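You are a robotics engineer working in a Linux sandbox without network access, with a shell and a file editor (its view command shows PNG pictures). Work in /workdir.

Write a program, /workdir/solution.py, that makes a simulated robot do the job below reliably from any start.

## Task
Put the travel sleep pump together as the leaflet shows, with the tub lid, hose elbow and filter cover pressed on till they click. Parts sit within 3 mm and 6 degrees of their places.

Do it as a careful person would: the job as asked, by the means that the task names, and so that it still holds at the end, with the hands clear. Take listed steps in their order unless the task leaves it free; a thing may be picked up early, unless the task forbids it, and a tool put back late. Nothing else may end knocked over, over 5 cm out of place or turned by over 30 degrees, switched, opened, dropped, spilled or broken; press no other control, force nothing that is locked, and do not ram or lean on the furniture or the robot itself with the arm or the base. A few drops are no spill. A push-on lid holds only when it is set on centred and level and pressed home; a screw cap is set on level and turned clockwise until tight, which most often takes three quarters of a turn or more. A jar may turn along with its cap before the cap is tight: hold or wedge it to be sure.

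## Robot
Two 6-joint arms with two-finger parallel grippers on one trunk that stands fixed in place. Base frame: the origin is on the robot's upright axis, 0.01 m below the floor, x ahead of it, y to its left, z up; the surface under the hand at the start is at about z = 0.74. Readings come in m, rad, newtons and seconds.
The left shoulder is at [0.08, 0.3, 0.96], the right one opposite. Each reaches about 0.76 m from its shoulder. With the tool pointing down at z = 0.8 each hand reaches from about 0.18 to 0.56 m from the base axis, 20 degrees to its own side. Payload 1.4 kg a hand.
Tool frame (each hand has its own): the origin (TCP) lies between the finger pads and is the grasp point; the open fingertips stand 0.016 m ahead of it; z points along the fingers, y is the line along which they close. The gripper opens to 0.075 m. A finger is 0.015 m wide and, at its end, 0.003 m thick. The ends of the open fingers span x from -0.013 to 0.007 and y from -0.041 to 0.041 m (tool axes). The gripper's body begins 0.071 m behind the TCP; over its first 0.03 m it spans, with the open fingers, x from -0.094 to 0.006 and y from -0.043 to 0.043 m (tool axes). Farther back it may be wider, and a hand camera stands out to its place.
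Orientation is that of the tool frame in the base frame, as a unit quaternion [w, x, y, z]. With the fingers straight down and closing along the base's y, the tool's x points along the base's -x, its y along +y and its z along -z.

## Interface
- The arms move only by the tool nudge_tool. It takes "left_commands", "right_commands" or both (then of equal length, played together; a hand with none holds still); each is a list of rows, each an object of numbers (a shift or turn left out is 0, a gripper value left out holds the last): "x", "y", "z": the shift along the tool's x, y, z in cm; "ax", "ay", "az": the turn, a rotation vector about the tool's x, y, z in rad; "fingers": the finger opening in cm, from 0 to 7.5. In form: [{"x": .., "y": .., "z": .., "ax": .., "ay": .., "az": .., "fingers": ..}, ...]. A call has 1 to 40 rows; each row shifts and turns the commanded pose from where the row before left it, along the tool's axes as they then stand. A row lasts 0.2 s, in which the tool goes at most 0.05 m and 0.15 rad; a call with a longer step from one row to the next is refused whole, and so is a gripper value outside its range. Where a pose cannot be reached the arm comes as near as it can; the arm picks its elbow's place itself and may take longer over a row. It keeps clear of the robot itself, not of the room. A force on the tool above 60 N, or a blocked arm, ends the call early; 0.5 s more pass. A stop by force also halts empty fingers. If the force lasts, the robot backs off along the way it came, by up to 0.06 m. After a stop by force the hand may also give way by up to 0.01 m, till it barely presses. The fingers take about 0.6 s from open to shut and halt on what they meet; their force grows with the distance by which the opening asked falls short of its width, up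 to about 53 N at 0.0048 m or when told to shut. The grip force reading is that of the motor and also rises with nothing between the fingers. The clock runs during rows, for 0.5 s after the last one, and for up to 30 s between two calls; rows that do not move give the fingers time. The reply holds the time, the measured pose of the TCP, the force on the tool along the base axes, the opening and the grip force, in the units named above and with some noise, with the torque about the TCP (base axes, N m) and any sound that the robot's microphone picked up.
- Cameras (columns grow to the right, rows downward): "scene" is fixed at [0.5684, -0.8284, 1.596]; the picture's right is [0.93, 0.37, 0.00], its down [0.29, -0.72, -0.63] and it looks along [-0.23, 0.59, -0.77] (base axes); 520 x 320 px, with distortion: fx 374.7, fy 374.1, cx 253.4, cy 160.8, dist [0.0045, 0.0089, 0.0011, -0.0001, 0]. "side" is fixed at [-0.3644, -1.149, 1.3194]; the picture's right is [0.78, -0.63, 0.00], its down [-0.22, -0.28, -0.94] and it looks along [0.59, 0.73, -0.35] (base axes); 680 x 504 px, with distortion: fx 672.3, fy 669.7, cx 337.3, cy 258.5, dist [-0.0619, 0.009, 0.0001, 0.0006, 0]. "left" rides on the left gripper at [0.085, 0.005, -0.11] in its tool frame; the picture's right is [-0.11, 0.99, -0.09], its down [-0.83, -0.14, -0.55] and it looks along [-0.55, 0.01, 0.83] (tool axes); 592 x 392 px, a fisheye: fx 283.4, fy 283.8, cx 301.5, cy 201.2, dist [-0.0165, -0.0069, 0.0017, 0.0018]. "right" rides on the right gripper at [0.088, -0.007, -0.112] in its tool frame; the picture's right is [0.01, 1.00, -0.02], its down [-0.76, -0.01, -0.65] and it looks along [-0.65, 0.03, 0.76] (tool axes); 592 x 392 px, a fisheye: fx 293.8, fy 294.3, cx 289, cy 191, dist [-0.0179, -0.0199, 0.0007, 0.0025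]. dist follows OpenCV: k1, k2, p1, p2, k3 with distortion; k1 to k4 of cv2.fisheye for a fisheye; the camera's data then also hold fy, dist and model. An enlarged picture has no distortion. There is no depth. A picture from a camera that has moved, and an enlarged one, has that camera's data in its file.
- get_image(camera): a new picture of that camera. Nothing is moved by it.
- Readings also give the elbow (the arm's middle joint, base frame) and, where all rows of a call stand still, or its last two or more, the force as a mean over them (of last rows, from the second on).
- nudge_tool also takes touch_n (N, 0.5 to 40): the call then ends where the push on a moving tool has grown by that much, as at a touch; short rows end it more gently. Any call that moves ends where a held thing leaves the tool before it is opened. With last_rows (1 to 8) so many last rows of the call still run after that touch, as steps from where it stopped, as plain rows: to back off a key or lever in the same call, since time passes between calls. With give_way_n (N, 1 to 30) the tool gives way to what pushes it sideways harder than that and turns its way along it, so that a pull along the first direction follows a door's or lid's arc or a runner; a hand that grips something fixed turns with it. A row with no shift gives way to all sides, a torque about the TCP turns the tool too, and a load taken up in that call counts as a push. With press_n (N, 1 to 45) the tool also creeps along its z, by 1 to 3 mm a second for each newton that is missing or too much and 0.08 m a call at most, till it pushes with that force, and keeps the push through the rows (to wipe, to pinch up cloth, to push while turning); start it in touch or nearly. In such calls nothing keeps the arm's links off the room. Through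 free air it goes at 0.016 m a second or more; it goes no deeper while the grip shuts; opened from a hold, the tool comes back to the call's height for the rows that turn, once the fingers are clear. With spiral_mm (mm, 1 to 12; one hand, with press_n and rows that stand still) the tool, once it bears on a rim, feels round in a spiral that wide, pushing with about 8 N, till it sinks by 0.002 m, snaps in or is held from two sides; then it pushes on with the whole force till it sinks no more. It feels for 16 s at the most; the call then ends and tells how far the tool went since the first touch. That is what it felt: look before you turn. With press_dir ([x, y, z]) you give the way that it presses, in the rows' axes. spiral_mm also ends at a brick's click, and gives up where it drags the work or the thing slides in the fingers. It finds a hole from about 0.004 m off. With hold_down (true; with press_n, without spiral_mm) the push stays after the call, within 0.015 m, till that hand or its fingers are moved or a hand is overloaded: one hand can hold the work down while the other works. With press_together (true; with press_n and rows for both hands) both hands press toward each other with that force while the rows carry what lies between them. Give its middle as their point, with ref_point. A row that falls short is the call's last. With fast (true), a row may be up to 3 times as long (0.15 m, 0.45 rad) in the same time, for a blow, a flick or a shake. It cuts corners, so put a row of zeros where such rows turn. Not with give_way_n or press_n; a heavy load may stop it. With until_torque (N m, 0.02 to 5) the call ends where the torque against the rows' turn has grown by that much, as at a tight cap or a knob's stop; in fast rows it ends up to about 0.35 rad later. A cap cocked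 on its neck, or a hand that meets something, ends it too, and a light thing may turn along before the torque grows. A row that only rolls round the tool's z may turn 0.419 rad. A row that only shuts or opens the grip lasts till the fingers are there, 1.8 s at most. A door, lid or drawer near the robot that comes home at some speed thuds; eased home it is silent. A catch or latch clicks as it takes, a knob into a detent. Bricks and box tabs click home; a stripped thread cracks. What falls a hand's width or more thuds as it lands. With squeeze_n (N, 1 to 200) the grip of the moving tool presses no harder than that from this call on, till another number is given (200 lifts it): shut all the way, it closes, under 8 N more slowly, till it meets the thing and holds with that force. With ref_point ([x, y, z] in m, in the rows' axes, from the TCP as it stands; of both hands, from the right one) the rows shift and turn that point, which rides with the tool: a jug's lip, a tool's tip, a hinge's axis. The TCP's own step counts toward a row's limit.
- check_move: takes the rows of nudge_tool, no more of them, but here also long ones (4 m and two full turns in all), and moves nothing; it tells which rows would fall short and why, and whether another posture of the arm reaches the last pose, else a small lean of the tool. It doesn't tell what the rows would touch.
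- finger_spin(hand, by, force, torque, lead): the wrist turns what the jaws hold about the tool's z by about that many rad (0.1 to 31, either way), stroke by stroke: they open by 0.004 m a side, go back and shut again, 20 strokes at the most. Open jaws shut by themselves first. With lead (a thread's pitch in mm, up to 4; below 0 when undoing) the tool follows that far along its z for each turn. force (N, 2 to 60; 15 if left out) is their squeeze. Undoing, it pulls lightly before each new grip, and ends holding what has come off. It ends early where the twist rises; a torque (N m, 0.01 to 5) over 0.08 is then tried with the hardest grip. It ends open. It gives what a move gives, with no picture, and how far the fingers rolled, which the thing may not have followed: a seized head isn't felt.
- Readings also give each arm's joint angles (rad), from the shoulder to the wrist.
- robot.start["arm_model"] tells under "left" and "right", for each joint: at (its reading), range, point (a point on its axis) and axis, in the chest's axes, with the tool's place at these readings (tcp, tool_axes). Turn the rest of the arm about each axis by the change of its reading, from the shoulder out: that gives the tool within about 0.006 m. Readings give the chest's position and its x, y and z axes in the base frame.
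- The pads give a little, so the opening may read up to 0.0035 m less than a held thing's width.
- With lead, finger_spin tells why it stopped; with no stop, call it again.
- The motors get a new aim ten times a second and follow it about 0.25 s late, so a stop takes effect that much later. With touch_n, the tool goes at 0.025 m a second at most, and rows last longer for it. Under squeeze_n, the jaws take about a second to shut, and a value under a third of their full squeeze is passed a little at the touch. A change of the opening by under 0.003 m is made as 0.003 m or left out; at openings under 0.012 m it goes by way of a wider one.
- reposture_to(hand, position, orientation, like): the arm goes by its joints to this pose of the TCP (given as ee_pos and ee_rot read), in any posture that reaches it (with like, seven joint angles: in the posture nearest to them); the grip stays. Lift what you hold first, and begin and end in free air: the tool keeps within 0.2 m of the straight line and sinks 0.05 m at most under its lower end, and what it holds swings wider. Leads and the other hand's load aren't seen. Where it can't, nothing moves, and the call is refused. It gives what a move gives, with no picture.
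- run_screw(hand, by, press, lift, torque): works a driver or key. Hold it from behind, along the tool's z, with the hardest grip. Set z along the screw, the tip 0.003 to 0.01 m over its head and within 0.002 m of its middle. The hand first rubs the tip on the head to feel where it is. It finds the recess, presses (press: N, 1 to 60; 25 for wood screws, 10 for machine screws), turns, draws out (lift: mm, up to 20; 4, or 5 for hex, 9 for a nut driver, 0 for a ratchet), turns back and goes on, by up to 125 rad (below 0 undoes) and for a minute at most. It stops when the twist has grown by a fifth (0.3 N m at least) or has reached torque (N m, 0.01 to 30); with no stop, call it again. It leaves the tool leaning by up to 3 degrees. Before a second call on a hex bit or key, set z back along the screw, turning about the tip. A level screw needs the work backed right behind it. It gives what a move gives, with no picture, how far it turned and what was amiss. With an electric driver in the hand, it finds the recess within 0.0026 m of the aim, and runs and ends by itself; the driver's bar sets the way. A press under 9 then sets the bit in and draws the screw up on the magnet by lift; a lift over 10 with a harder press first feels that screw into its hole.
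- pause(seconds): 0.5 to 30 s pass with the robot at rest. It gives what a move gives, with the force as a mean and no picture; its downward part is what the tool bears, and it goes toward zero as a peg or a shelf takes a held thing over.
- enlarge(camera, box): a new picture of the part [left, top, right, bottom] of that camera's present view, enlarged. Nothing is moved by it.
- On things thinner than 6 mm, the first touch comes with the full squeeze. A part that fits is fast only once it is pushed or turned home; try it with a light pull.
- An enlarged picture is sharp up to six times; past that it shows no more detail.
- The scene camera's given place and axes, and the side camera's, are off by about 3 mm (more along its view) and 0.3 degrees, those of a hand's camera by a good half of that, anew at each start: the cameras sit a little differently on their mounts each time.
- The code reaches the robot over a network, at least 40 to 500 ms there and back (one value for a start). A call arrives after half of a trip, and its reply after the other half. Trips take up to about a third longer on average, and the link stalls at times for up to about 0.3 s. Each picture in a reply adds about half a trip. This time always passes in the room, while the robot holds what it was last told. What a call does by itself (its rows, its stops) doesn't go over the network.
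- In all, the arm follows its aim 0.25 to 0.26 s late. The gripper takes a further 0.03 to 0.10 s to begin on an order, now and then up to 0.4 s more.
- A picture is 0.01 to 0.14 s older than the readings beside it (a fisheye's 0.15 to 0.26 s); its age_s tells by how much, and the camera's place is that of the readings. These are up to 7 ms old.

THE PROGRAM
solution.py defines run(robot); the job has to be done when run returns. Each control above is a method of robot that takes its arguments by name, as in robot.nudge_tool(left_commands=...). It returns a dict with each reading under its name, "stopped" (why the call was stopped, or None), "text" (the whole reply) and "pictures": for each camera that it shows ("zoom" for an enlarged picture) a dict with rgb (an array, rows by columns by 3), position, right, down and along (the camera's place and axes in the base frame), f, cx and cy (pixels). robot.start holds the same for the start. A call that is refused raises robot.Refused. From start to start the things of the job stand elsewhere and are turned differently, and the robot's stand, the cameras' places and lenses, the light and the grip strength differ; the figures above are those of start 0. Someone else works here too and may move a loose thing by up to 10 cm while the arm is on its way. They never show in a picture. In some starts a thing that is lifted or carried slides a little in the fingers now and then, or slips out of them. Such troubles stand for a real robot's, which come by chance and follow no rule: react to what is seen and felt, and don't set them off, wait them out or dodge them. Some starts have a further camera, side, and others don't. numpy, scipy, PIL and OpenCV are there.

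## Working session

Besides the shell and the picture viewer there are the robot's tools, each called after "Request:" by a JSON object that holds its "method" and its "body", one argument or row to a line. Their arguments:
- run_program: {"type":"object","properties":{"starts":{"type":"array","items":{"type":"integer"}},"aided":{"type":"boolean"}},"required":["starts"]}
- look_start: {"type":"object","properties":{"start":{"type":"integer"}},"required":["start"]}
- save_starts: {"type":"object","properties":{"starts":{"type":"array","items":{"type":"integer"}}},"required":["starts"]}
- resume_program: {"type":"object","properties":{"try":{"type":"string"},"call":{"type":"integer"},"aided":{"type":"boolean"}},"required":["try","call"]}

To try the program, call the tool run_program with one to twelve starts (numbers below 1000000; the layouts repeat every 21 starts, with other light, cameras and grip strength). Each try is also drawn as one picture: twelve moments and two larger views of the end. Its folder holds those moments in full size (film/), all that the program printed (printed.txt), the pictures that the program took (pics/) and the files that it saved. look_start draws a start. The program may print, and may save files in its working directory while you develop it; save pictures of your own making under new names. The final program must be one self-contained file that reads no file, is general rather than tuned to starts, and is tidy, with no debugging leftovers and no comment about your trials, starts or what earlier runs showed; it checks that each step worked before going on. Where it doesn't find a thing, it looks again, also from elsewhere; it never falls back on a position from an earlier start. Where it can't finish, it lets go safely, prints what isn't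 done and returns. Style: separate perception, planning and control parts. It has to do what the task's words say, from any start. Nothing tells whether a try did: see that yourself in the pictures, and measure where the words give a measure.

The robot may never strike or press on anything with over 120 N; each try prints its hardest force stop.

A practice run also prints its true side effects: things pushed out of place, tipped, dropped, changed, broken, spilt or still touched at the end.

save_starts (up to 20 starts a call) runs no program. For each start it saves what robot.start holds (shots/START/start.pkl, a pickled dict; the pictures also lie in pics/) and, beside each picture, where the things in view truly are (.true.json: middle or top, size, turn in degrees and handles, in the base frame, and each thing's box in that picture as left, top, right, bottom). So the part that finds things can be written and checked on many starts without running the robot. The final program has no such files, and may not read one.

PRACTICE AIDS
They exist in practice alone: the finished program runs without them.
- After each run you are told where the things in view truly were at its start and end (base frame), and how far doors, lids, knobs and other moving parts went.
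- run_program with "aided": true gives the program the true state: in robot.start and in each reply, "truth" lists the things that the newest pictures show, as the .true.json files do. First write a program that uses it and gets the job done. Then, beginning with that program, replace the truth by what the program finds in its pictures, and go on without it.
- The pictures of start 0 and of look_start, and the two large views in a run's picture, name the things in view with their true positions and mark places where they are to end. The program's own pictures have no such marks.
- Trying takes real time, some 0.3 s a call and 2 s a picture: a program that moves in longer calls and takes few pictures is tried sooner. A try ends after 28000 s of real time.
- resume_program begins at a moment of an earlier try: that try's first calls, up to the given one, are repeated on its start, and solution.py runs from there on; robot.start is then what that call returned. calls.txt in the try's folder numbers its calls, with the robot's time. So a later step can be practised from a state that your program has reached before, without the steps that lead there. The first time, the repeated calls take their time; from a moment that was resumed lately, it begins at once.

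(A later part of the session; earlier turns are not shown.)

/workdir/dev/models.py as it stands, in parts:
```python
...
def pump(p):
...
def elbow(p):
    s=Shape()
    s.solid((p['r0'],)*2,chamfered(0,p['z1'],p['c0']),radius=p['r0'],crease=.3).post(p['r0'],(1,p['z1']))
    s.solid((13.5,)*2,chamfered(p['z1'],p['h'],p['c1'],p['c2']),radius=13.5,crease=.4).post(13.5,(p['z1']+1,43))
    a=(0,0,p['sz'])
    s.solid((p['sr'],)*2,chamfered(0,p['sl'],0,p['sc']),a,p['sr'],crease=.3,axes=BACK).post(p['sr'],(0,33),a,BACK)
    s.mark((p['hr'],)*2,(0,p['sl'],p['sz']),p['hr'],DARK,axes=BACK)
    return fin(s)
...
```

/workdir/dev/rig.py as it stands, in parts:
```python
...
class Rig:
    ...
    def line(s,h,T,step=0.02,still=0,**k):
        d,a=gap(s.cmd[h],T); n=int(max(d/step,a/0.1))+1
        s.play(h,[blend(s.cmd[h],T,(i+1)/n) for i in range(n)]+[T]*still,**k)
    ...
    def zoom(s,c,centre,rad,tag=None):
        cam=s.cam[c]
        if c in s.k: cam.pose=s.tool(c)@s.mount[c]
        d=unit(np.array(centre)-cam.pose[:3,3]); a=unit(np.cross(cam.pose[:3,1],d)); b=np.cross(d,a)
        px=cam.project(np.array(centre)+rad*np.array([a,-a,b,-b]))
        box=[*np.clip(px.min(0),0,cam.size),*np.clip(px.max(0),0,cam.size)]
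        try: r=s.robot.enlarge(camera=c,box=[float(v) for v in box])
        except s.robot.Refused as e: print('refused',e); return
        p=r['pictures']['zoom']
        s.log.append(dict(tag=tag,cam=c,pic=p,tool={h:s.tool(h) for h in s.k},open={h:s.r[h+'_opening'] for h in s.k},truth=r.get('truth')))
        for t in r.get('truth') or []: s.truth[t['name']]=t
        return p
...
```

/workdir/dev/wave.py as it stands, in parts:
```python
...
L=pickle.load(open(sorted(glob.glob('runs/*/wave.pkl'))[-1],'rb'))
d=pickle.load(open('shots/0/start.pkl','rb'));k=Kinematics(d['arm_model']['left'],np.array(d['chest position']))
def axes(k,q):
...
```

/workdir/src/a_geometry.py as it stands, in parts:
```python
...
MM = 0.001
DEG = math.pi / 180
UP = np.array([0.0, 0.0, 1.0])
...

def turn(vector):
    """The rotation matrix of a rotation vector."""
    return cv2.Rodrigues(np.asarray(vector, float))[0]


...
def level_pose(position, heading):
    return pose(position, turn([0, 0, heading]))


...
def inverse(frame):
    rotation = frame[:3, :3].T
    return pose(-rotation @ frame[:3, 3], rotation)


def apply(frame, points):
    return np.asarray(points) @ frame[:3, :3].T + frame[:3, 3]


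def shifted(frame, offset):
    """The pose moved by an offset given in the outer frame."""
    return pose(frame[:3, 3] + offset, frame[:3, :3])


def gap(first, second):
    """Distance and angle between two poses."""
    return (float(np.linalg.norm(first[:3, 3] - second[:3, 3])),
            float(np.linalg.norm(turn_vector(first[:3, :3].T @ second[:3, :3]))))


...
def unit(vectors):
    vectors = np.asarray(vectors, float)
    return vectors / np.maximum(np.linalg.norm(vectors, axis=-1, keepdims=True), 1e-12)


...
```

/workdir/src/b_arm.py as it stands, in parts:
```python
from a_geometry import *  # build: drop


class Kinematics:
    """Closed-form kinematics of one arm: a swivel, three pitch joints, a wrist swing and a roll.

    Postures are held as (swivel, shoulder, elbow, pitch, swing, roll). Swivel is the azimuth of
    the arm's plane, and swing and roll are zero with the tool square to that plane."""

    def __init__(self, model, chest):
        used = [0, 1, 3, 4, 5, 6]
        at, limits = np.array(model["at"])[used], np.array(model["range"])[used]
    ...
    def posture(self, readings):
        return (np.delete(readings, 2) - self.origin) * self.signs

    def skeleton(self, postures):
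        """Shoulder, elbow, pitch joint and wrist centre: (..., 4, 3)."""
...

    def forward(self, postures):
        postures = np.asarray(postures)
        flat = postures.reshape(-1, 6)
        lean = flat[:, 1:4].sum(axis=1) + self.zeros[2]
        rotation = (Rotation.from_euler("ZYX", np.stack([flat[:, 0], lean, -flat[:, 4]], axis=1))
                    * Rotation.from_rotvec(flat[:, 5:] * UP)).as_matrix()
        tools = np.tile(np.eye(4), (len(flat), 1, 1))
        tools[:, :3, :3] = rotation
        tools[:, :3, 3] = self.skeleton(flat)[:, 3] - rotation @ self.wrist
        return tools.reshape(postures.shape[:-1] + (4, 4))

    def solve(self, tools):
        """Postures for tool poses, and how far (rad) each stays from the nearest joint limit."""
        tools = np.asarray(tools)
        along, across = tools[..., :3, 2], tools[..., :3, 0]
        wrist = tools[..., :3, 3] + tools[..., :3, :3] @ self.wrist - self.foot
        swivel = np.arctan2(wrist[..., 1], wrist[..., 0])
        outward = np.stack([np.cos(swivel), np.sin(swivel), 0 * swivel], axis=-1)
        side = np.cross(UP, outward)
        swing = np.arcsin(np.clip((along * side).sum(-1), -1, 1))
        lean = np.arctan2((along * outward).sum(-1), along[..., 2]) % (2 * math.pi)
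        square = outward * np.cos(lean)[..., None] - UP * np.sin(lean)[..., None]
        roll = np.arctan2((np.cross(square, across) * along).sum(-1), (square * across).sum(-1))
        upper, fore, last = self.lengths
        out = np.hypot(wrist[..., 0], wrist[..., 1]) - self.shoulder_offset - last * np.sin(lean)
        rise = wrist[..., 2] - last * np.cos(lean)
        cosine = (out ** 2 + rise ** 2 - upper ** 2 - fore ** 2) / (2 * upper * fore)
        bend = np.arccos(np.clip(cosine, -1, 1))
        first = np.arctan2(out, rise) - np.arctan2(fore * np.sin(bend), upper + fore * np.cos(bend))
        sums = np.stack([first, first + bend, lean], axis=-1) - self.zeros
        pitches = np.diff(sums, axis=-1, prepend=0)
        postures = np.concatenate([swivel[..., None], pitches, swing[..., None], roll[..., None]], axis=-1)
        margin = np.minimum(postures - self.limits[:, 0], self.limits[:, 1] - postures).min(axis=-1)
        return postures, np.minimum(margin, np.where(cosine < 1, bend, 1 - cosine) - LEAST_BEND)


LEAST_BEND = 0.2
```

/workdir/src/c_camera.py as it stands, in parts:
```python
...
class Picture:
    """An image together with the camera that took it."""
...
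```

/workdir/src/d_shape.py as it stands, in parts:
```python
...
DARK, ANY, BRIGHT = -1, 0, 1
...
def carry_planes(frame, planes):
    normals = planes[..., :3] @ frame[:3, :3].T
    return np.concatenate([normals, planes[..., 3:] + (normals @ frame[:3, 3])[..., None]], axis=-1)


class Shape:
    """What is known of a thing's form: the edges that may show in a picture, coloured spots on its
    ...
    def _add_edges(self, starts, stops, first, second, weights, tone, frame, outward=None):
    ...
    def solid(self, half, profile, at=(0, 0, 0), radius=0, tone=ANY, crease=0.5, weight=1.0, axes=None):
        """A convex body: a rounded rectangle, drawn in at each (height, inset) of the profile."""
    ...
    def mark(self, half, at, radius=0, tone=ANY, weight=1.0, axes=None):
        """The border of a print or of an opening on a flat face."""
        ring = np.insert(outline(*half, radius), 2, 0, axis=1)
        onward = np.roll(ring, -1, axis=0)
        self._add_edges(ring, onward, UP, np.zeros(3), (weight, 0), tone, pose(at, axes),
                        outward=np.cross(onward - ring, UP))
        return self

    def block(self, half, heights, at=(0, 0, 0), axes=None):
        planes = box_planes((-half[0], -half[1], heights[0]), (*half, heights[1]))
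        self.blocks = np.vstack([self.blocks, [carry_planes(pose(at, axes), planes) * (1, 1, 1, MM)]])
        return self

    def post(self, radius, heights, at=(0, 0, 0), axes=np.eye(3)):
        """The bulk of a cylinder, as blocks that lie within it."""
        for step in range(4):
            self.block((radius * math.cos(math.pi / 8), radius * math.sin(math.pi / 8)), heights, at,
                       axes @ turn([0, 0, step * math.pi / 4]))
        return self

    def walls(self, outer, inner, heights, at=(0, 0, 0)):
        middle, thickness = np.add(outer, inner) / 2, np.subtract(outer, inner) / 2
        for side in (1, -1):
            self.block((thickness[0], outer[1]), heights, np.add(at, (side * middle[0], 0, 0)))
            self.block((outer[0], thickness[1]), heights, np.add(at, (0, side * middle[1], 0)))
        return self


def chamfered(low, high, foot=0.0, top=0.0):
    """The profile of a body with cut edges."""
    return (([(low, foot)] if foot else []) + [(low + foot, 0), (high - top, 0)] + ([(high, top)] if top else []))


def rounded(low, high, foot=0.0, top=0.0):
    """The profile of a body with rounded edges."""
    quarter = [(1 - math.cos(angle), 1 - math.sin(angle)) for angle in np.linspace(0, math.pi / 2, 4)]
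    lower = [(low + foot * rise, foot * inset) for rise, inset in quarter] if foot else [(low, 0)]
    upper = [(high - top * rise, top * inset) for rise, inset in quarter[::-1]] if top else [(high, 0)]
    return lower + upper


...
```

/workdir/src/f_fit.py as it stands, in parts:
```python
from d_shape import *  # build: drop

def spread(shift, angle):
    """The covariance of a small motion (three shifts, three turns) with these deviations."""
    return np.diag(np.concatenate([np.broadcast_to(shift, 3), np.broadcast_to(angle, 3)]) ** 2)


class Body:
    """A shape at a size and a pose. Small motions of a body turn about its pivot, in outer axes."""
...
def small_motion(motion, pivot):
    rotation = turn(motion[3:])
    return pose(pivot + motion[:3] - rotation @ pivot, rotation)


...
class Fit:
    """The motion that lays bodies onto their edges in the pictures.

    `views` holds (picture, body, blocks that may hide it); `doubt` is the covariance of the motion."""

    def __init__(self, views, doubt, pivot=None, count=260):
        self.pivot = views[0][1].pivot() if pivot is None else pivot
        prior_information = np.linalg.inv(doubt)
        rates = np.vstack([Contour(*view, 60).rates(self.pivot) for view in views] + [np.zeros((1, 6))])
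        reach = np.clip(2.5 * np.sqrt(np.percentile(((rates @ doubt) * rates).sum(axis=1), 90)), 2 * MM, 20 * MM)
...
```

View /workdir/view/a.png

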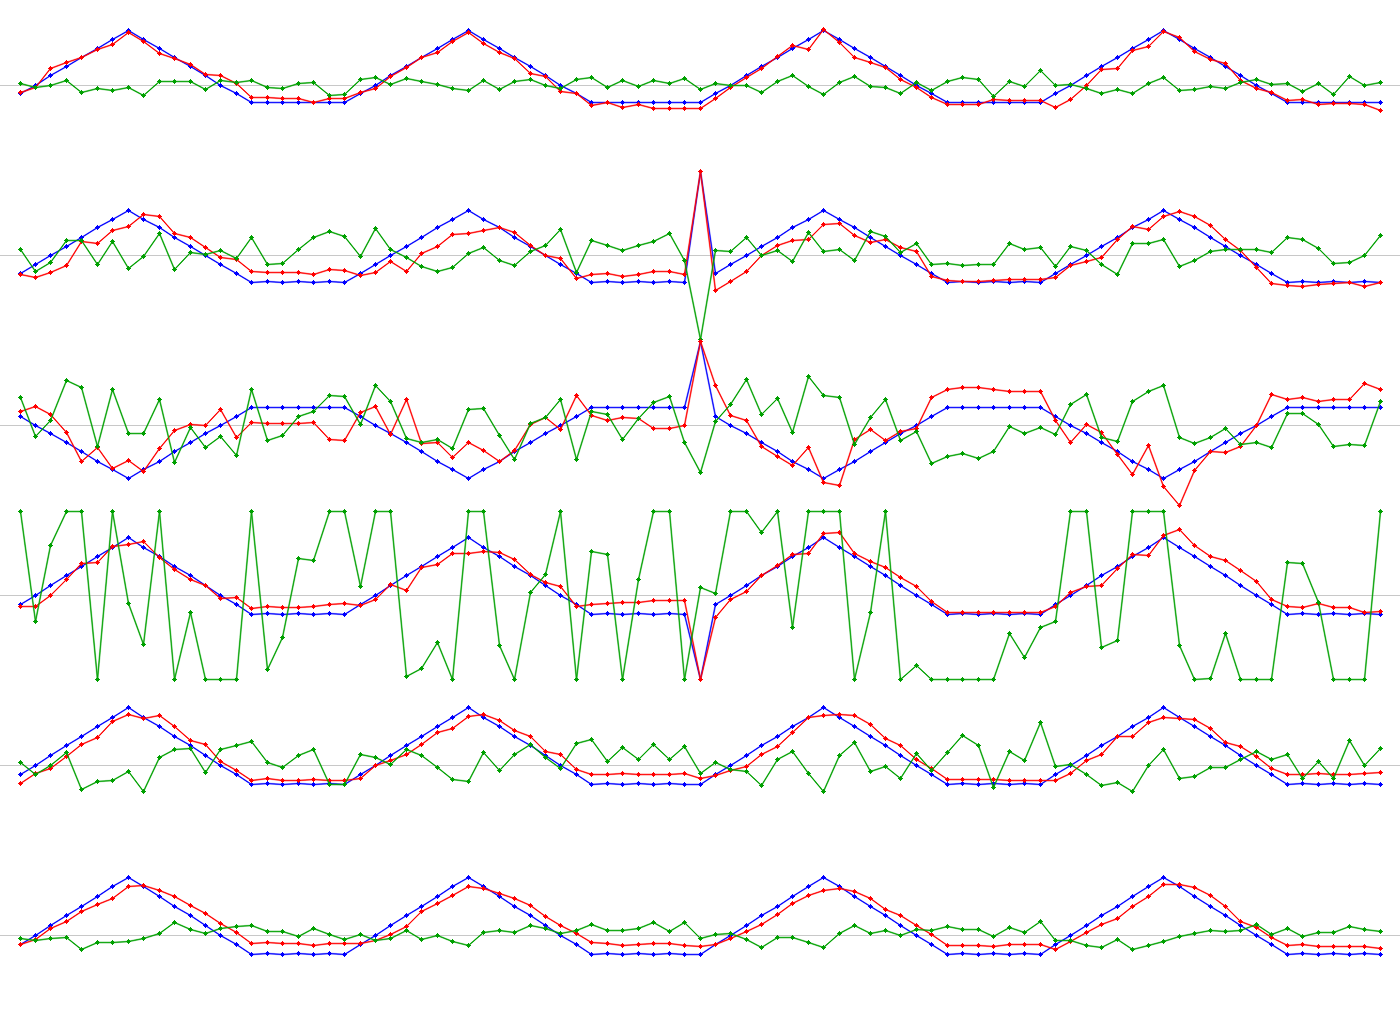

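```bash
cd /workdir
python - <<'E'
import re
p='src/b_arm.py'; s=open(p).read()
s=s.replace('''from a_geometry import *  # build: drop

''','''from a_geometry import *  # build: drop

# ======================================================================================
# Models: the arms, the cameras and the things of the job.
# ======================================================================================

HANDS = ("left", "right")
LEAST_BEND = 0.2                            # an elbow straighter than this follows its aim badly
FINGERS_DOWN = np.diag([-1.0, 1.0, -1.0])

''',1).replace('''

LEAST_BEND = 0.2
''','')
a=s.index('    def forward'); b=s.index('    def solve')
s=s[:a]+'''    def links(self, postures):
        """Frames of the upper arm, the forearm and the wrist link, each with z along the link."""
        postures = np.asarray(postures)
        angles = np.cumsum(postures[..., 1:4], axis=-1) + self.zeros
        return poses(self.skeleton(postures)[..., :3, :], turns(2, postures[..., :1]) @ turns(1, angles))

    def forward(self, postures):
        postures = np.asarray(postures)
        link = self.links(postures)[..., 2, :, :]
        rotation = link[..., :3, :3] @ turns(0, -postures[..., 4]) @ turns(2, postures[..., 5])
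        return poses(link[..., :3, 3] + link[..., :3, 2] * self.lengths[2] - rotation @ self.wrist, rotation)

    def levers(self, postures, point):
        """How a point of the tool moves for a turn of each joint: (..., 6, 3)."""
        tool, links = self.forward(postures), self.links(postures)
        side = links[..., 0, :3, 1]
        axes = np.stack([UP + 0 * side, side, side, side, -links[..., 2, :3, 0], tool[..., :3, 2]], axis=-2)
        joints = self.skeleton(postures)[..., [0, 0, 1, 2, 3, 3], :]
        joints[..., 0, :] = self.foot
        return np.cross(axes, (tool[..., :3, :3] @ point + tool[..., :3, 3])[..., None, :] - joints)

    def margin(self, postures):
        """How far (rad) postures stay from the nearest joint limit and from a straight elbow."""
        bend = postures[..., 2] + self.zeros[1] - self.zeros[0]
        free = np.minimum(postures - self.limits[:, 0], self.limits[:, 1] - postures).min(axis=-1)
        return np.minimum(free, bend - LEAST_BEND)

'''+s[b:]
s=s.replace('"""Postures for tool poses, and how far (rad) each stays from the nearest joint limit."""','"""Postures for tool poses; the elbow is straight where a pose is out of reach."""')
a=s.index('        postures = np.concatenate([swivel')
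s=s[:a]+'''        return np.concatenate([swivel[..., None], pitches, swing[..., None], roll[..., None]], axis=-1)
'''
open(p,'w').write(s)

p='src/a_geometry.py'; s=open(p).read()
s=s.replace('''def turn(vector):''','''def poses(positions, rotations):
    result = np.zeros(rotations.shape[:-2] + (4, 4))
    result[..., :3, :3], result[..., :3, 3], result[..., 3, 3] = rotations, positions, 1
    return result


def turns(axis, angles):
    """Rotation matrices about the x, y or z axis (0, 1 or 2)."""
    first, second = (axis + 1) % 3, (axis + 2) % 3
    result = np.zeros(np.shape(angles) + (3, 3))
    result[..., axis, axis] = 1
    result[..., first, first] = result[..., second, second] = np.cos(angles)
    result[..., second, first] = np.sin(angles)
    result[..., first, second] = -result[..., second, first]
    return result


def turn(vector):''')
s=s.replace('''    rotation = frame[:3, :3].T
    return pose(-rotation @ frame[:3, 3], rotation)
''','''    rotation = np.swapaxes(frame[..., :3, :3], -1, -2)
    return poses(-(rotation @ frame[..., :3, 3:])[..., 0], rotation)
''')
s=s.replace('''    return np.asarray(points) @ frame[:3, :3].T + frame[:3, 3]
''','''    """Points carried by a pose, or by each of several."""
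    if frame.ndim == 2:
        return np.asarray(points) @ frame[:3, :3].T + frame[:3, 3]
    return points @ np.swapaxes(frame[..., :3, :3], -1, -2) + frame[..., None, :3, 3]
''')
s=s.replace("    return pose(frame[:3, 3] + offset, frame[:3, :3])","    return poses(frame[..., :3, 3] + offset, frame[..., :3, :3])")
open(p,'w').write(s)

p='src/d_shape.py'; s=open(p).read()
s=s.replace('''    def block(self''','''    def line(self, points, outward, facing, tone):
        """A stretch of outline that shows from one side."""
        self._add_edges(points[:-1], points[1:], facing, np.zeros(3), (1, 0), tone, np.eye(4), outward)
        return self

    def block(self''')
s=s.replace('''

def chamfered(''','''
    def finish(self):
        corners = self.ends.reshape(-1, 3)
        self.middle = (corners.min(axis=0) + corners.max(axis=0)) / 2
        self.radius = np.linalg.norm(corners - self.middle, axis=1).max()
        points = np.linspace(self.ends[:, 0], self.ends[:, 1], 12).reshape(-1, 3)
        points = points[np.argsort(-np.linalg.norm(points - self.middle, axis=1))]
        self.points = points[np.unique(np.round((points - self.middle) / (self.radius / 5)), axis=0,
                                       return_index=True)[1]]
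        return self


def chamfered(''')
open(p,'w').write(s)
E
cat > src/e_things.py <<'E'
from d_shape import *  # build: drop

FRONT, BACK, SIDEWAYS = turns(0, math.pi / 2), turns(0, -math.pi / 2), turns(2, math.pi / 2)
BAY, HOLDER, KNOB = (66, 0, 0), (-45, 32, 0), (-10, -35, 0)


def pump_shape():
    """x runs to the tub's bay, y to the pump's back, and z up from the table."""
    shape = Shape().solid((104, 67.4), rounded(0, 16, 2, 2), (-2.2, 0, 0), 12.4, DARK, crease=0, weight=0.6)
    shape.block((100, 66), (0, 15))
    body = (-42, 0, 0)
    shape.solid((65, 68), rounded(16, 82, 4.3, 4.3), body, 14, crease=0, weight=0.7)
    shape.block((64.5, 57), (16, 81), body).block((54, 67.5), (16, 81), body).block((61, 64), (16, 82), body)
    shape.mark((28, 17), (-70, -35, 82.5), tone=DARK).mark((25.1, 14.05), (-70, -35, 82.5), tone=BRIGHT)
    shape.solid((13.9, 13.9), chamfered(82, 89, 0, 1.5), KNOB, 13.9, DARK, crease=0).post(13.9, (82, 89), KNOB)
    shape.solid((25.4, 14.3), chamfered(82, 94), HOLDER, tone=DARK, crease=0.3).block((25.4, 14.3), (82, 93.5), HOLDER)
    shape.solid((37.6, 64.6), chamfered(16, 40), BAY, crease=0.7).walls((37.6, 64.6), (29.4, 56.4), (14, 37), BAY)
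    shape.walls((37.6, 64.6), (32.4, 59.4), (14, 40), BAY)
    shape.mark((29.4, 56.4), (66, 0, 37), tone=DARK, weight=0.7).mark((26, 26), (66, 0, 16.3), 26, BRIGHT)
    for vent in range(-6, 7, 2):
        shape.mark((1, 9), (6 * vent - 43, -68.1, 35), tone=DARK, weight=0.4, axes=FRONT)
    return shape.finish()


def tub_shape():
    shape = Shape().solid((29, 56), chamfered(0.5, 60), crease=0.8).walls((29, 56), (26, 53), (0, 60))
    shape.mark((26, 53), (0, 0, 60)).mark((26, 53), (0, 0, 4), weight=0.4).block((28, 55), (0, 4))
    for side, axes in ((-1, FRONT), (1, BACK)):
        shape.mark((18, 0.6), (0, 56.1 * side, 45), tone=DARK, axes=axes).block((2, 5.8), (4, 39), (24 * side, 0, 0))
    return shape.finish()


def slab_shape(half, height, chamfer):
    shape = Shape().solid(half, chamfered(0, height, chamfer, chamfer), crease=0.4)
    return shape.block(half, (0.2, height - 0.2)).finish()


def seal_shape():
    shape = Shape().solid((29, 56), rounded(4, 9, 1.3, 1.3), radius=1, crease=0)
    shape.walls((28.8, 55.8), (22, 49), (4, 9)).walls((25.6, 52.6), (22, 49), (0, 8))
    return shape.mark((22, 49), (0, 0, 8.5), weight=0.8).mark((22, 49), (0, 0, 0.3), weight=0.8).finish()


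def lid_shape():
    shape = Shape().solid((29, 56), rounded(4.7, 16.2, 2, 2), radius=5, tone=DARK, crease=0)
    shape.solid((21.6, 48.6), chamfered(0, 4.7), tone=DARK, crease=0, weight=0.2)
    shape.block((28, 55), (4.7, 16.2)).block((21.6, 48.6), (0, 5))
    shape.solid((15, 15), chamfered(16.2, 30), radius=15, crease=0.8).post(15, (16.2, 28.5))
    return shape.mark((11.2, 11.2), (0, 0, 29), 11.2, DARK).finish()


def elbow_shape():
    """The plug points down and the spout along y."""
    shape = Shape().solid((11, 11), chamfered(0, 14, 1.5), radius=11, crease=0.3).post(11, (1, 14))
    shape.solid((13.5, 13.5), chamfered(14, 46, 1, 4), radius=13.5, crease=0.4).post(13.5, (15, 43))
    shape.solid((11, 11), chamfered(0, 34, 0, 1), (0, 0, 31), 11, crease=0.3, axes=BACK)
    shape.post(11, (0, 33), (0, 0, 31), BACK).block((7, 7), (40, 46))
    return shape.mark((9.1, 9.1), (0, 34, 31), 9.1, DARK, axes=BACK).finish()


def pleated_shape():
    shape = slab_shape((22, 3), 30, 0.8)
    for (side, axes), pleat in itertools.product(((-1, FRONT), (1, BACK)), (-18, -6, 6, 18)):
        shape.mark((0.5, 12), (pleat, 3 * side, 15), tone=DARK, weight=0.4, axes=axes)
    return shape


def cover_shape():
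    shape = Shape().solid((29, 18), rounded(0, 34, 1.35, 1.35), radius=1.35, tone=DARK, crease=0)
    for slot in range(-4, 5):
        shape.mark((1.06, 11), (5 * slot, 0, 34), tone=DARK, weight=0.4)
    return shape.block((28.8, 17.8), (0, 34)).finish()


class Grip:
    """Two opposite patches that the pads can take. They lie across y of `axes` and reach `half` along its x and z."""

    def __init__(self, at, axes, width, half, penalty=0.0):
        self.at, self.axes, self.penalty = np.array(at) * MM, axes, penalty
        self.width, self.half = width * MM, np.array(half) * MM


class Part:
    """A part and how it goes onto the pump; lengths are given in millimetres.

    seat: where its origin ends up on the pump. lead: how far above that it first meets its guides.
    short: how far above the seat it may be let go. pushes: (spot, finger opening) for pushing it home."""

    def __init__(self, name, shape, seat, lead, short, grips, pushes, clicks=False, symmetric=True, squeeze=25):
        self.name, self.shape, self.grips, self.clicks, self.squeeze = name, shape, grips, clicks, squeeze
        self.seat, self.lead, self.short = np.array(seat) * MM, lead * MM, short * MM
        self.pushes = [(np.array(spot) * MM, opening * MM) for spot, opening in pushes]
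        self.headings = (0, math.pi) if symmetric else (0,)


def rim_grips(half, thickness, height, half_height):
    """Grips across a frame's width and on each of its four sides."""
    grips = [Grip((0, 0, height), SIDEWAYS, 2 * half[0], (30, half_height))]
    for side in (1, -1):
        grips += [Grip((side * (half[0] - thickness / 2), 0, height), SIDEWAYS, thickness, (30, half_height)),
                  Grip((0, side * (half[1] - thickness / 2), height), np.eye(3), thickness, (18, half_height))]
    return grips


def slab_grips(half, height, edge_penalty):
    middle = (0, 0, height / 2)
    return [Grip(middle, np.eye(3), 2 * half[1], (half[0] - 1, height / 2 - 1)),
            Grip(middle, SIDEWAYS, 2 * half[0], (half[1] - 1, height / 2 - 1), edge_penalty)]


def elbow_grips():
    grips = [Grip((0, 10.25, 31), np.eye(3), 47.5, (0, 10))] * 3
    grips += [Grip((0, 0, 29), turns(2, angle * DEG), 27, (0, 13)) for angle in range(45, 136, 15)]
    return grips + [Grip((0, 24, 31), turns(1, angle * DEG) @ FRONT, 22, (0, 8), 0.5) for angle in (0, 90)]


PUMP = "pump"
PARTS = [
    Part("water tub", tub_shape(), (66, 0, 16), 24, 6, rim_grips((29, 56), 3, 48, 12),
         [((27.5, 0, 60), 0)]),
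    Part("baffle", slab_shape((25.5, 1.75), 51, 0.8), (66, 0, 20), 56, 22, slab_grips((25.6, 1.75), 51, 0.5),
         [((0, 0, 51), 0)]),
    Part("tub seal", seal_shape(), (66, 0, 72), 4, 3, rim_grips((29, 56), 7, 6.5, 2.5),
         [((25.5, 0, 9), 0), ((-25.5, 0, 9), 0)]),
    Part("tub lid", lid_shape(), (66, 0, 76.3), 5, 1,
         [Grip((0, 0, 10.5), SIDEWAYS, 58, (20, 4.5))] * 4
         + [Grip((0, 0, 23), turns(2, angle * DEG), 30, (0, 7), 0.3) for angle in range(0, 180, 15)],
         [((0, 0, 16.2), 40)], clicks=True),
    Part("hose elbow", elbow_shape(), (66, 0, 92.3), 14, 3, elbow_grips(),
         [((0, 0, 46), 0)], clicks=True, symmetric=False),
    Part("pleated filter", pleated_shape(), (-45, 24.1, 82), 12, 6, slab_grips((22, 3), 30, 0),
         [((0, 0, 30), 0)]),
    Part("coarse filter", slab_shape((22, 5.5), 30, 1), (-45, 37.4, 82), 12, 6, slab_grips((22, 5.5), 30, 0),
         [((0, 0, 30), 0)]),
    Part("filter cover", cover_shape(), (-45, 32, 82), 30, 5,
         [Grip((0, 0, 17), np.eye(3), 36, (27, 16)), Grip((0, 0, 17), SIDEWAYS, 58, (16, 16), 0.1)],
         [((0, 0, 34), 0)], clicks=True),
]
SHAPES = {PUMP: pump_shape(), **{part.name: part.shape for part in PARTS}}

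# The hand in its tool frame, in millimetres. A section is (z, least x, most x, least y, most y); for
# a finger, y counts outward from its pad.
FINGER = [(16, -6, 6.5, 0, 3), (-13, -27, 7, 0, 8), (-40, -48, 7, 0, 18), (-57, -75, 7, 0, 24),
          (-64, -100, 7, 0, 26), (-80, -100, 7, 0, 26)]
FINGER_GRAIN = (5, 10, 16, 20, 28)
PALM = [(-66, -97, 7, -45, 45), (-101, -97, 7, -45, 45)]
WRIST = [(-101, -74, -14, -30, 30), (-198, -74, -14, -30, 30)]
ARM_LINKS = [[(0, -45, 45, -45, 45), (300, -45, 45, -45, 45)], [(-40, -90, 40, -40, 40), (270, -40, 35, -40, 40)],
             [(-35, -95, 35, -36, 36), (100, -95, 35, -32, 32)]]
WIDEST = 75 * MM
TIP_CORNERS = np.array([[-5.5, 0, 16], [6, 0, 16]]) * MM


def fingertip_shape(opening):
    """The outline of both fingertips as the hand's own camera sees it."""
    outline_points = np.array([(6.3, 13.2, -26.3), (6.1, 7.67, -12.7), (6.6, 2.44, 14.3), (5.6, 1.84, 14.8),
                               (5.6, 0.2, 14.8), (-4.3, 0.05, 14.8), (-16.7, 0.07, 1.7), (-39.7, 1.1, -28.3)])
    outward = np.array([(0, 1, 0), (0, 1, 0), (0, 1, 1), (0, 0, 1), (0, -1, 1), (0, -1, 0), (0, -1, 0)], float)
    shape = Shape()
    for mirror in ((1, 1, 1), (1, -1, 1)):
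        shape.line((outline_points + (0, opening / MM / 2, 0)) * mirror, outward * mirror, (1, 0, 0), DARK)
    return shape.finish()


class Loft:
    """The convex block between two sections, as half spaces and as points on its skin."""

    def __init__(self, sections, grain, frame=np.eye(4), side=0):
        corners = np.array([[[(x, y * (side or 1), z) for y in spans[2:]] for x in spans[:2]]
                            for z, *spans in sections])
        corners = apply(frame, corners * MM)
        self.side = side
        self.planes = []
        for axis, end in itertools.product(range(3), range(2)):
            face = corners.take(end, axis)
            normal = unit(np.cross(face[1, 1] - face[0, 0], face[1, 0] - face[0, 1]))
            normal *= np.sign(normal @ (face.mean(axis=(0, 1)) - corners.mean(axis=(0, 1, 2))))
            self.planes.append([*normal, (face @ normal).max()])
        shares = [np.linspace(0, 1, 1 + math.ceil(np.linalg.norm(np.diff(corners, axis=axis), axis=-1).mean()
                                                  / (grain * MM))) for axis in range(3)]
        grid = np.einsum("ai,bj,ck,ijkd->abcd", *[np.column_stack([1 - share, share]) for share in shares], corners)
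        skin = np.ones(grid.shape[:3], bool)
        skin[1:-1, 1:-1, 1:-1] = False
        self.points = grid[skin]


class Bulk:
    """The room that an arm takes up, and how far each point of its skin should stay from other things."""

    def __init__(self, mount):
        back = apply(mount, (0, 0, -15 * MM))
        reach = np.array([-44, 0, -125]) * MM - back
        across = unit(np.cross(reach, UP))
        stalk = pose(back, np.column_stack([across, np.cross(unit(reach), across), unit(reach)]))
        lofts = [Loft(FINGER[index:index + 2], grain, side=side)
                 for side in (1, -1) for index, grain in enumerate(FINGER_GRAIN)]
        lofts += [Loft(PALM, 22), Loft(WRIST, 30), Loft([(-27, -12, 12, -12, 12), (-2, -12, 12, -12, 12)], 13, mount),
                  Loft([(0, -6, 6, -6, 6), (np.linalg.norm(reach) / MM, -6, 6, -6, 6)], 20, stalk)]
        self.links = [Loft(sections, 50) for sections in ARM_LINKS]
        self.planes = np.array([loft.planes for loft in lofts])
        self.plane_travel = self.planes[..., 1:2] * np.array([[[0, 0, 0, loft.side / 2]] for loft in lofts])
        self.points = np.vstack([loft.points for loft in lofts])
        self.point_travel = np.vstack([np.tile([0, loft.side / 2, 0], (len(loft.points), 1)) for loft in lofts])
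        self.allowance = np.concatenate([MM + 0.04 * np.linalg.norm(self.points - (0, 0, 16 * MM), axis=1),
                                         np.full(sum(len(link.points) for link in self.links[1:]), 15 * MM)])

    def skin(self, tools, links, openings):
        hand = self.points + self.point_travel * np.reshape(openings, (-1, 1, 1))
        return np.concatenate([apply(tools, hand)] + [apply(links[:, index], self.links[index].points)
                                                      for index in (1, 2)], axis=1)

    def blocks(self, tool, links, opening):
        return np.vstack([carry_planes(tool, self.planes + self.plane_travel * opening),
                          [carry_planes(frame, np.array(link.planes)) for frame, link in zip(links, self.links)]])
E
cat > src/g_world.py <<'E'
from f_fit import *  # build: drop


class Frame:
    """A rigid frame with an uncertain pose in its parent; its six numbers are a small motion about `middle`."""

    size = 6

    def __init__(self, parent, anchor, middle=np.zeros(3)):
        self.parent, self.anchor, self.middle = parent, anchor, middle

    def local(self, change):
        return small_motion(change, apply(self.anchor, self.middle)) @ self.anchor

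    def absorb(self, change):
        self.anchor = self.local(change)

    def pose(self):
        return self.parent.pose() @ self.anchor if self.parent else self.anchor


class Arm:
    """An arm's readings, and the errors that lie between them and where the tool truly is."""

    OFFSETS, SAG, BASE, WOBBLE = (slice(start, start + 6) for start in range(0, 24, 6))
    WOBBLE_SPREAD = np.array([0.8 * MM] * 3 + [0.2 * DEG] * 3)
    SPREAD = np.array([0.02, 0.02, 0.02, 0.05, 0.045, 0.04, 1e-4, 0.03, 0.03, 0.08, 0.08, 1e-4,
                       0.01, 0.004, 0.004, 0.01, 0.015, 0.003, *WOBBLE_SPREAD])
    WEIGHT_AT = np.array([-0.04, 0, -0.1])
    size, parent = len(SPREAD), None

    def __init__(self, name, start):
        self.name = name
        self.kinematics = Kinematics(start["arm_model"][name], np.array(start["chest position"]))
        self.errors = np.zeros(self.size)
        self.posture = self.kinematics.solve(self.read_tool(start))
        self.opening = start[name + "_opening"]
        self.mount = inverse(self.read_tool(start)) @ Picture(start["pictures"][name]).pose
        self.bulk = Bulk(self.mount)

    def read_tool(self, reply):
        rotation = Rotation.from_quat(np.roll(reply[self.name + "_ee_rot"], -1))
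        return pose(reply[self.name + "_ee_pos"], rotation.as_matrix())

    def _slack(self, postures, errors):
        return errors[self.OFFSETS] + errors[self.SAG] * self.kinematics.levers(postures, self.WEIGHT_AT)[..., 2]

    def frames(self, postures, change=0):
        """The true poses of the tool and of the links at these readings."""
        errors = self.errors + change
        base = small_motion(errors[self.BASE], self.kinematics.foot)
        true = postures + self._slack(postures, errors)
        tools = base @ self.kinematics.forward(true) @ small_motion(errors[self.WOBBLE], np.zeros(3))
        return tools, base @ self.kinematics.links(true)

    def solve(self, tools):
        """The readings at which the tool truly has these poses, and their margins (below 0: out of reach)."""
        base = small_motion(self.errors[self.BASE], self.kinematics.foot)
        true = self.kinematics.solve(inverse(base) @ tools @ inverse(small_motion(self.errors[self.WOBBLE], np.zeros(3))))
        postures = true - self._slack(true - self.errors[self.OFFSETS], self.errors)
        return postures, np.minimum(self.kinematics.margin(postures), self.kinematics.margin(true) + 0.05)

    def local(self, change):
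        return self.frames(self.posture, change)[0]

    def absorb(self, change):
        self.errors = self.errors + change

    def pose(self):
        return self.local(0)

    def blocks(self, posture=None):
        return self.bulk.blocks(*self.frames(self.posture if posture is None else posture), self.opening)

    def skin(self, postures, openings):
        return self.bulk.skin(*self.frames(postures), openings)


class World:
    """What is believed of the arms, the cameras and the things: a Kalman filter over all their errors.

    The first number of the state is the size of the things against their nominal one."""

    def __init__(self, start):
        self.scale = 1.0
        self.covariance = np.array([[0.05 ** 2]])
        self.spans = {}
        self.arms = {hand: Arm(hand, start) for hand in HANDS}
        self.cameras, self.things = {}, {}
        for arm in self.arms.values():
            self._enrol(arm, np.diag(arm.SPREAD ** 2))
        for name, data in start["pictures"].items():
            arm = self.arms.get(name)
            self.cameras[name] = Frame(arm, arm.mount if arm else Picture(data).pose)
            self._enrol(self.cameras[name], spread(2.5 * MM, 0.2 * DEG) if arm else spread(4 * MM, 0.35 * DEG))

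    def _enrol(self, frame, doubt):
        if frame not in self.spans:
            self.spans[frame] = slice(len(self.covariance), len(self.covariance) + frame.size)
            self.covariance = np.pad(self.covariance, (0, frame.size))
        span = self.spans[frame]
        self.covariance[span], self.covariance[:, span] = 0, 0
        self.covariance[span, span] = doubt

    def put(self, name, frame, doubt, parent=None):
        """Takes a thing to be at this pose from now on, riding on the parent; the doubt is in the parent's axes."""
        thing = self.things.setdefault(name, Frame(None, frame, SHAPES[name].middle * self.scale))
        thing.parent, thing.anchor = parent, inverse(parent.pose()) @ frame if parent else frame
        self._enrol(thing, doubt)

    def forget(self, name):
        self.things.pop(name, None)

    def loosen(self, name, doubt):
        span = self.spans[self.things[name]]
        self.covariance[span, span] += doubt

    def body(self, name):
        return Body(SHAPES[name], self.scale, self.things[name].pose())

    def held_by(self, arm):
        return next((name for name, thing in self.things.items() if thing.parent is arm), None)

    def table_height(self):
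        return self.things[PUMP].pose()[2, 3]

    def seats(self, part):
        return [self.things[PUMP].pose() @ level_pose(part.seat * self.scale, heading) for heading in part.headings]

    def nearest_seat(self, part, frame):
        return min(self.seats(part), key=lambda seat: gap(seat, frame)[1])

    def move_arm(self, arm, posture):
        """A new reading. The part of the arm's error that no model explains fades as the joints travel."""
        kept = math.exp(-np.abs(posture - arm.posture).sum() / 0.8)
        arm.posture = posture
        arm.errors[arm.WOBBLE] *= kept
        wobble = np.arange(len(self.covariance))[self.spans[arm]][arm.WOBBLE]
        self.covariance[wobble] *= kept
        self.covariance[:, wobble] *= kept
        self.covariance[wobble, wobble] += (1 - kept ** 2) * arm.WOBBLE_SPREAD ** 2

    def rates(self, frame, pivot):
        """The small motion of a frame, about the pivot, for a change in each number of the state."""
        rates = np.zeros((6, len(self.covariance)))
        while frame:
            outer = frame.parent.pose() if frame.parent else np.eye(4)
            back = inverse(frame.pose())
            for column, change in enumerate(np.eye(frame.size) * 1e-5, self.spans[frame].start):
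                motion = (outer @ frame.local(change) @ back - np.eye(4)) / 1e-5
                rates[:, column] = [*apply(motion, pivot), motion[2, 1], motion[0, 2], motion[1, 0]]
            frame = frame.parent
        return rates

    def seen_rates(self, name, camera):
        """The same for a thing as a camera sees it: a larger thing looks like a nearer one."""
        pivot, eye = self.body(name).pivot(), self.cameras[camera]
        rates = self.rates(self.things[name], pivot) - self.rates(eye, pivot)
        rates[:3, 0] = (eye.pose()[:3, 3] - pivot) / self.scale
        return rates

    def doubt(self, rates):
        return rates @ self.covariance @ rates.T

    def learn(self, rates, motion, noise):
        gain = np.linalg.solve(self.doubt(rates) + noise, rates @ self.covariance).T
        change = gain @ motion
        rest = np.eye(len(change)) - gain @ rates
        self.covariance = rest @ self.covariance @ rest.T + gain @ noise @ gain.T
        self.scale += change[0]
        for frame, span in self.spans.items():
            frame.absorb(change[span])
E
sed -i 's/^from d_shape import \*  # build: drop/from e_things import *  # build: drop/' src/f_fit.py
OPENBLAS_NUM_THREADS=1 python - <<'E'
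import sys,pickle,time; sys.path.insert(0,'src')
t=time.time()
from g_world import *
print(time.time()-t)
d=pickle.load(open('shots/0/start.pkl','rb')); w=World(d); a=w.arms['left']
print(a.pose(),a.posture,a.solve(a.pose()),len(a.bulk.allowance),a.skin(a.posture[None],.07).shape,a.blocks().shape,{n:len(s.points) for n,s in SHAPES.items()})
t=time.time(); w.rates(w.cameras['left'],np.zeros(3)); print(time.time()-t, a.kinematics.limits, a.kinematics.zeros,a.kinematics.lengths)
q=a.posture+.2; L=a.kinematics.levers(q,np.array([.01,.02,.03])); print(np.abs(L-np.array([(apply(a.kinematics.forward(q+e*1e-6),[.01,.02,.03])-apply(a.kinematics.forward(q),[.01,.02,.03]))/1e-6 for e in np.eye(6)])).max())
E
```

```text
0.35044097900390625
[[-0.999974    0.00397588 -0.00601583  0.3058    ]
 [ 0.00402388  0.99996    -0.00798777  0.2994    ]
 [ 0.00598383 -0.00801177 -0.99995     0.9936    ]
 [ 0.          0.          0.          1.        ]] [ 1.58208352e-03  7.32171622e-02  1.69710908e+00  1.37711931e+00
 -7.97832546e-03  5.60612779e-03] (array([ 1.58208352e-03,  7.32171622e-02,  1.69710908e+00,  1.37711931e+00,
       -7.97832546e-03,  5.60612779e-03]), np.float64(0.15877068777479653)) 928 (1, 928, 3) (17, 6, 4) {'pump': 152, 'water tub': 66, 'baffle': 46, 'tub seal': 24, 'tub lid': 84, 'hose elbow': 201, 'pleated filter': 74, 'coarse filter': 60, 'filter cover': 81}
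0.005960702896118164 [[-3.01942     2.58309   ]
 [-1.53589     2.05949   ]
 [ 0.03491     3.05433   ]
 [-1.53589     1.53589   ]
 [-1.53588633  1.53589367]
 [-2.05949     2.05949   ]] [ 3.95595161e-05 -2.40071536e-01  1.75779261e-04] [0.2640064  0.2522025  0.07394924]
1.3778312427104034e-07
```

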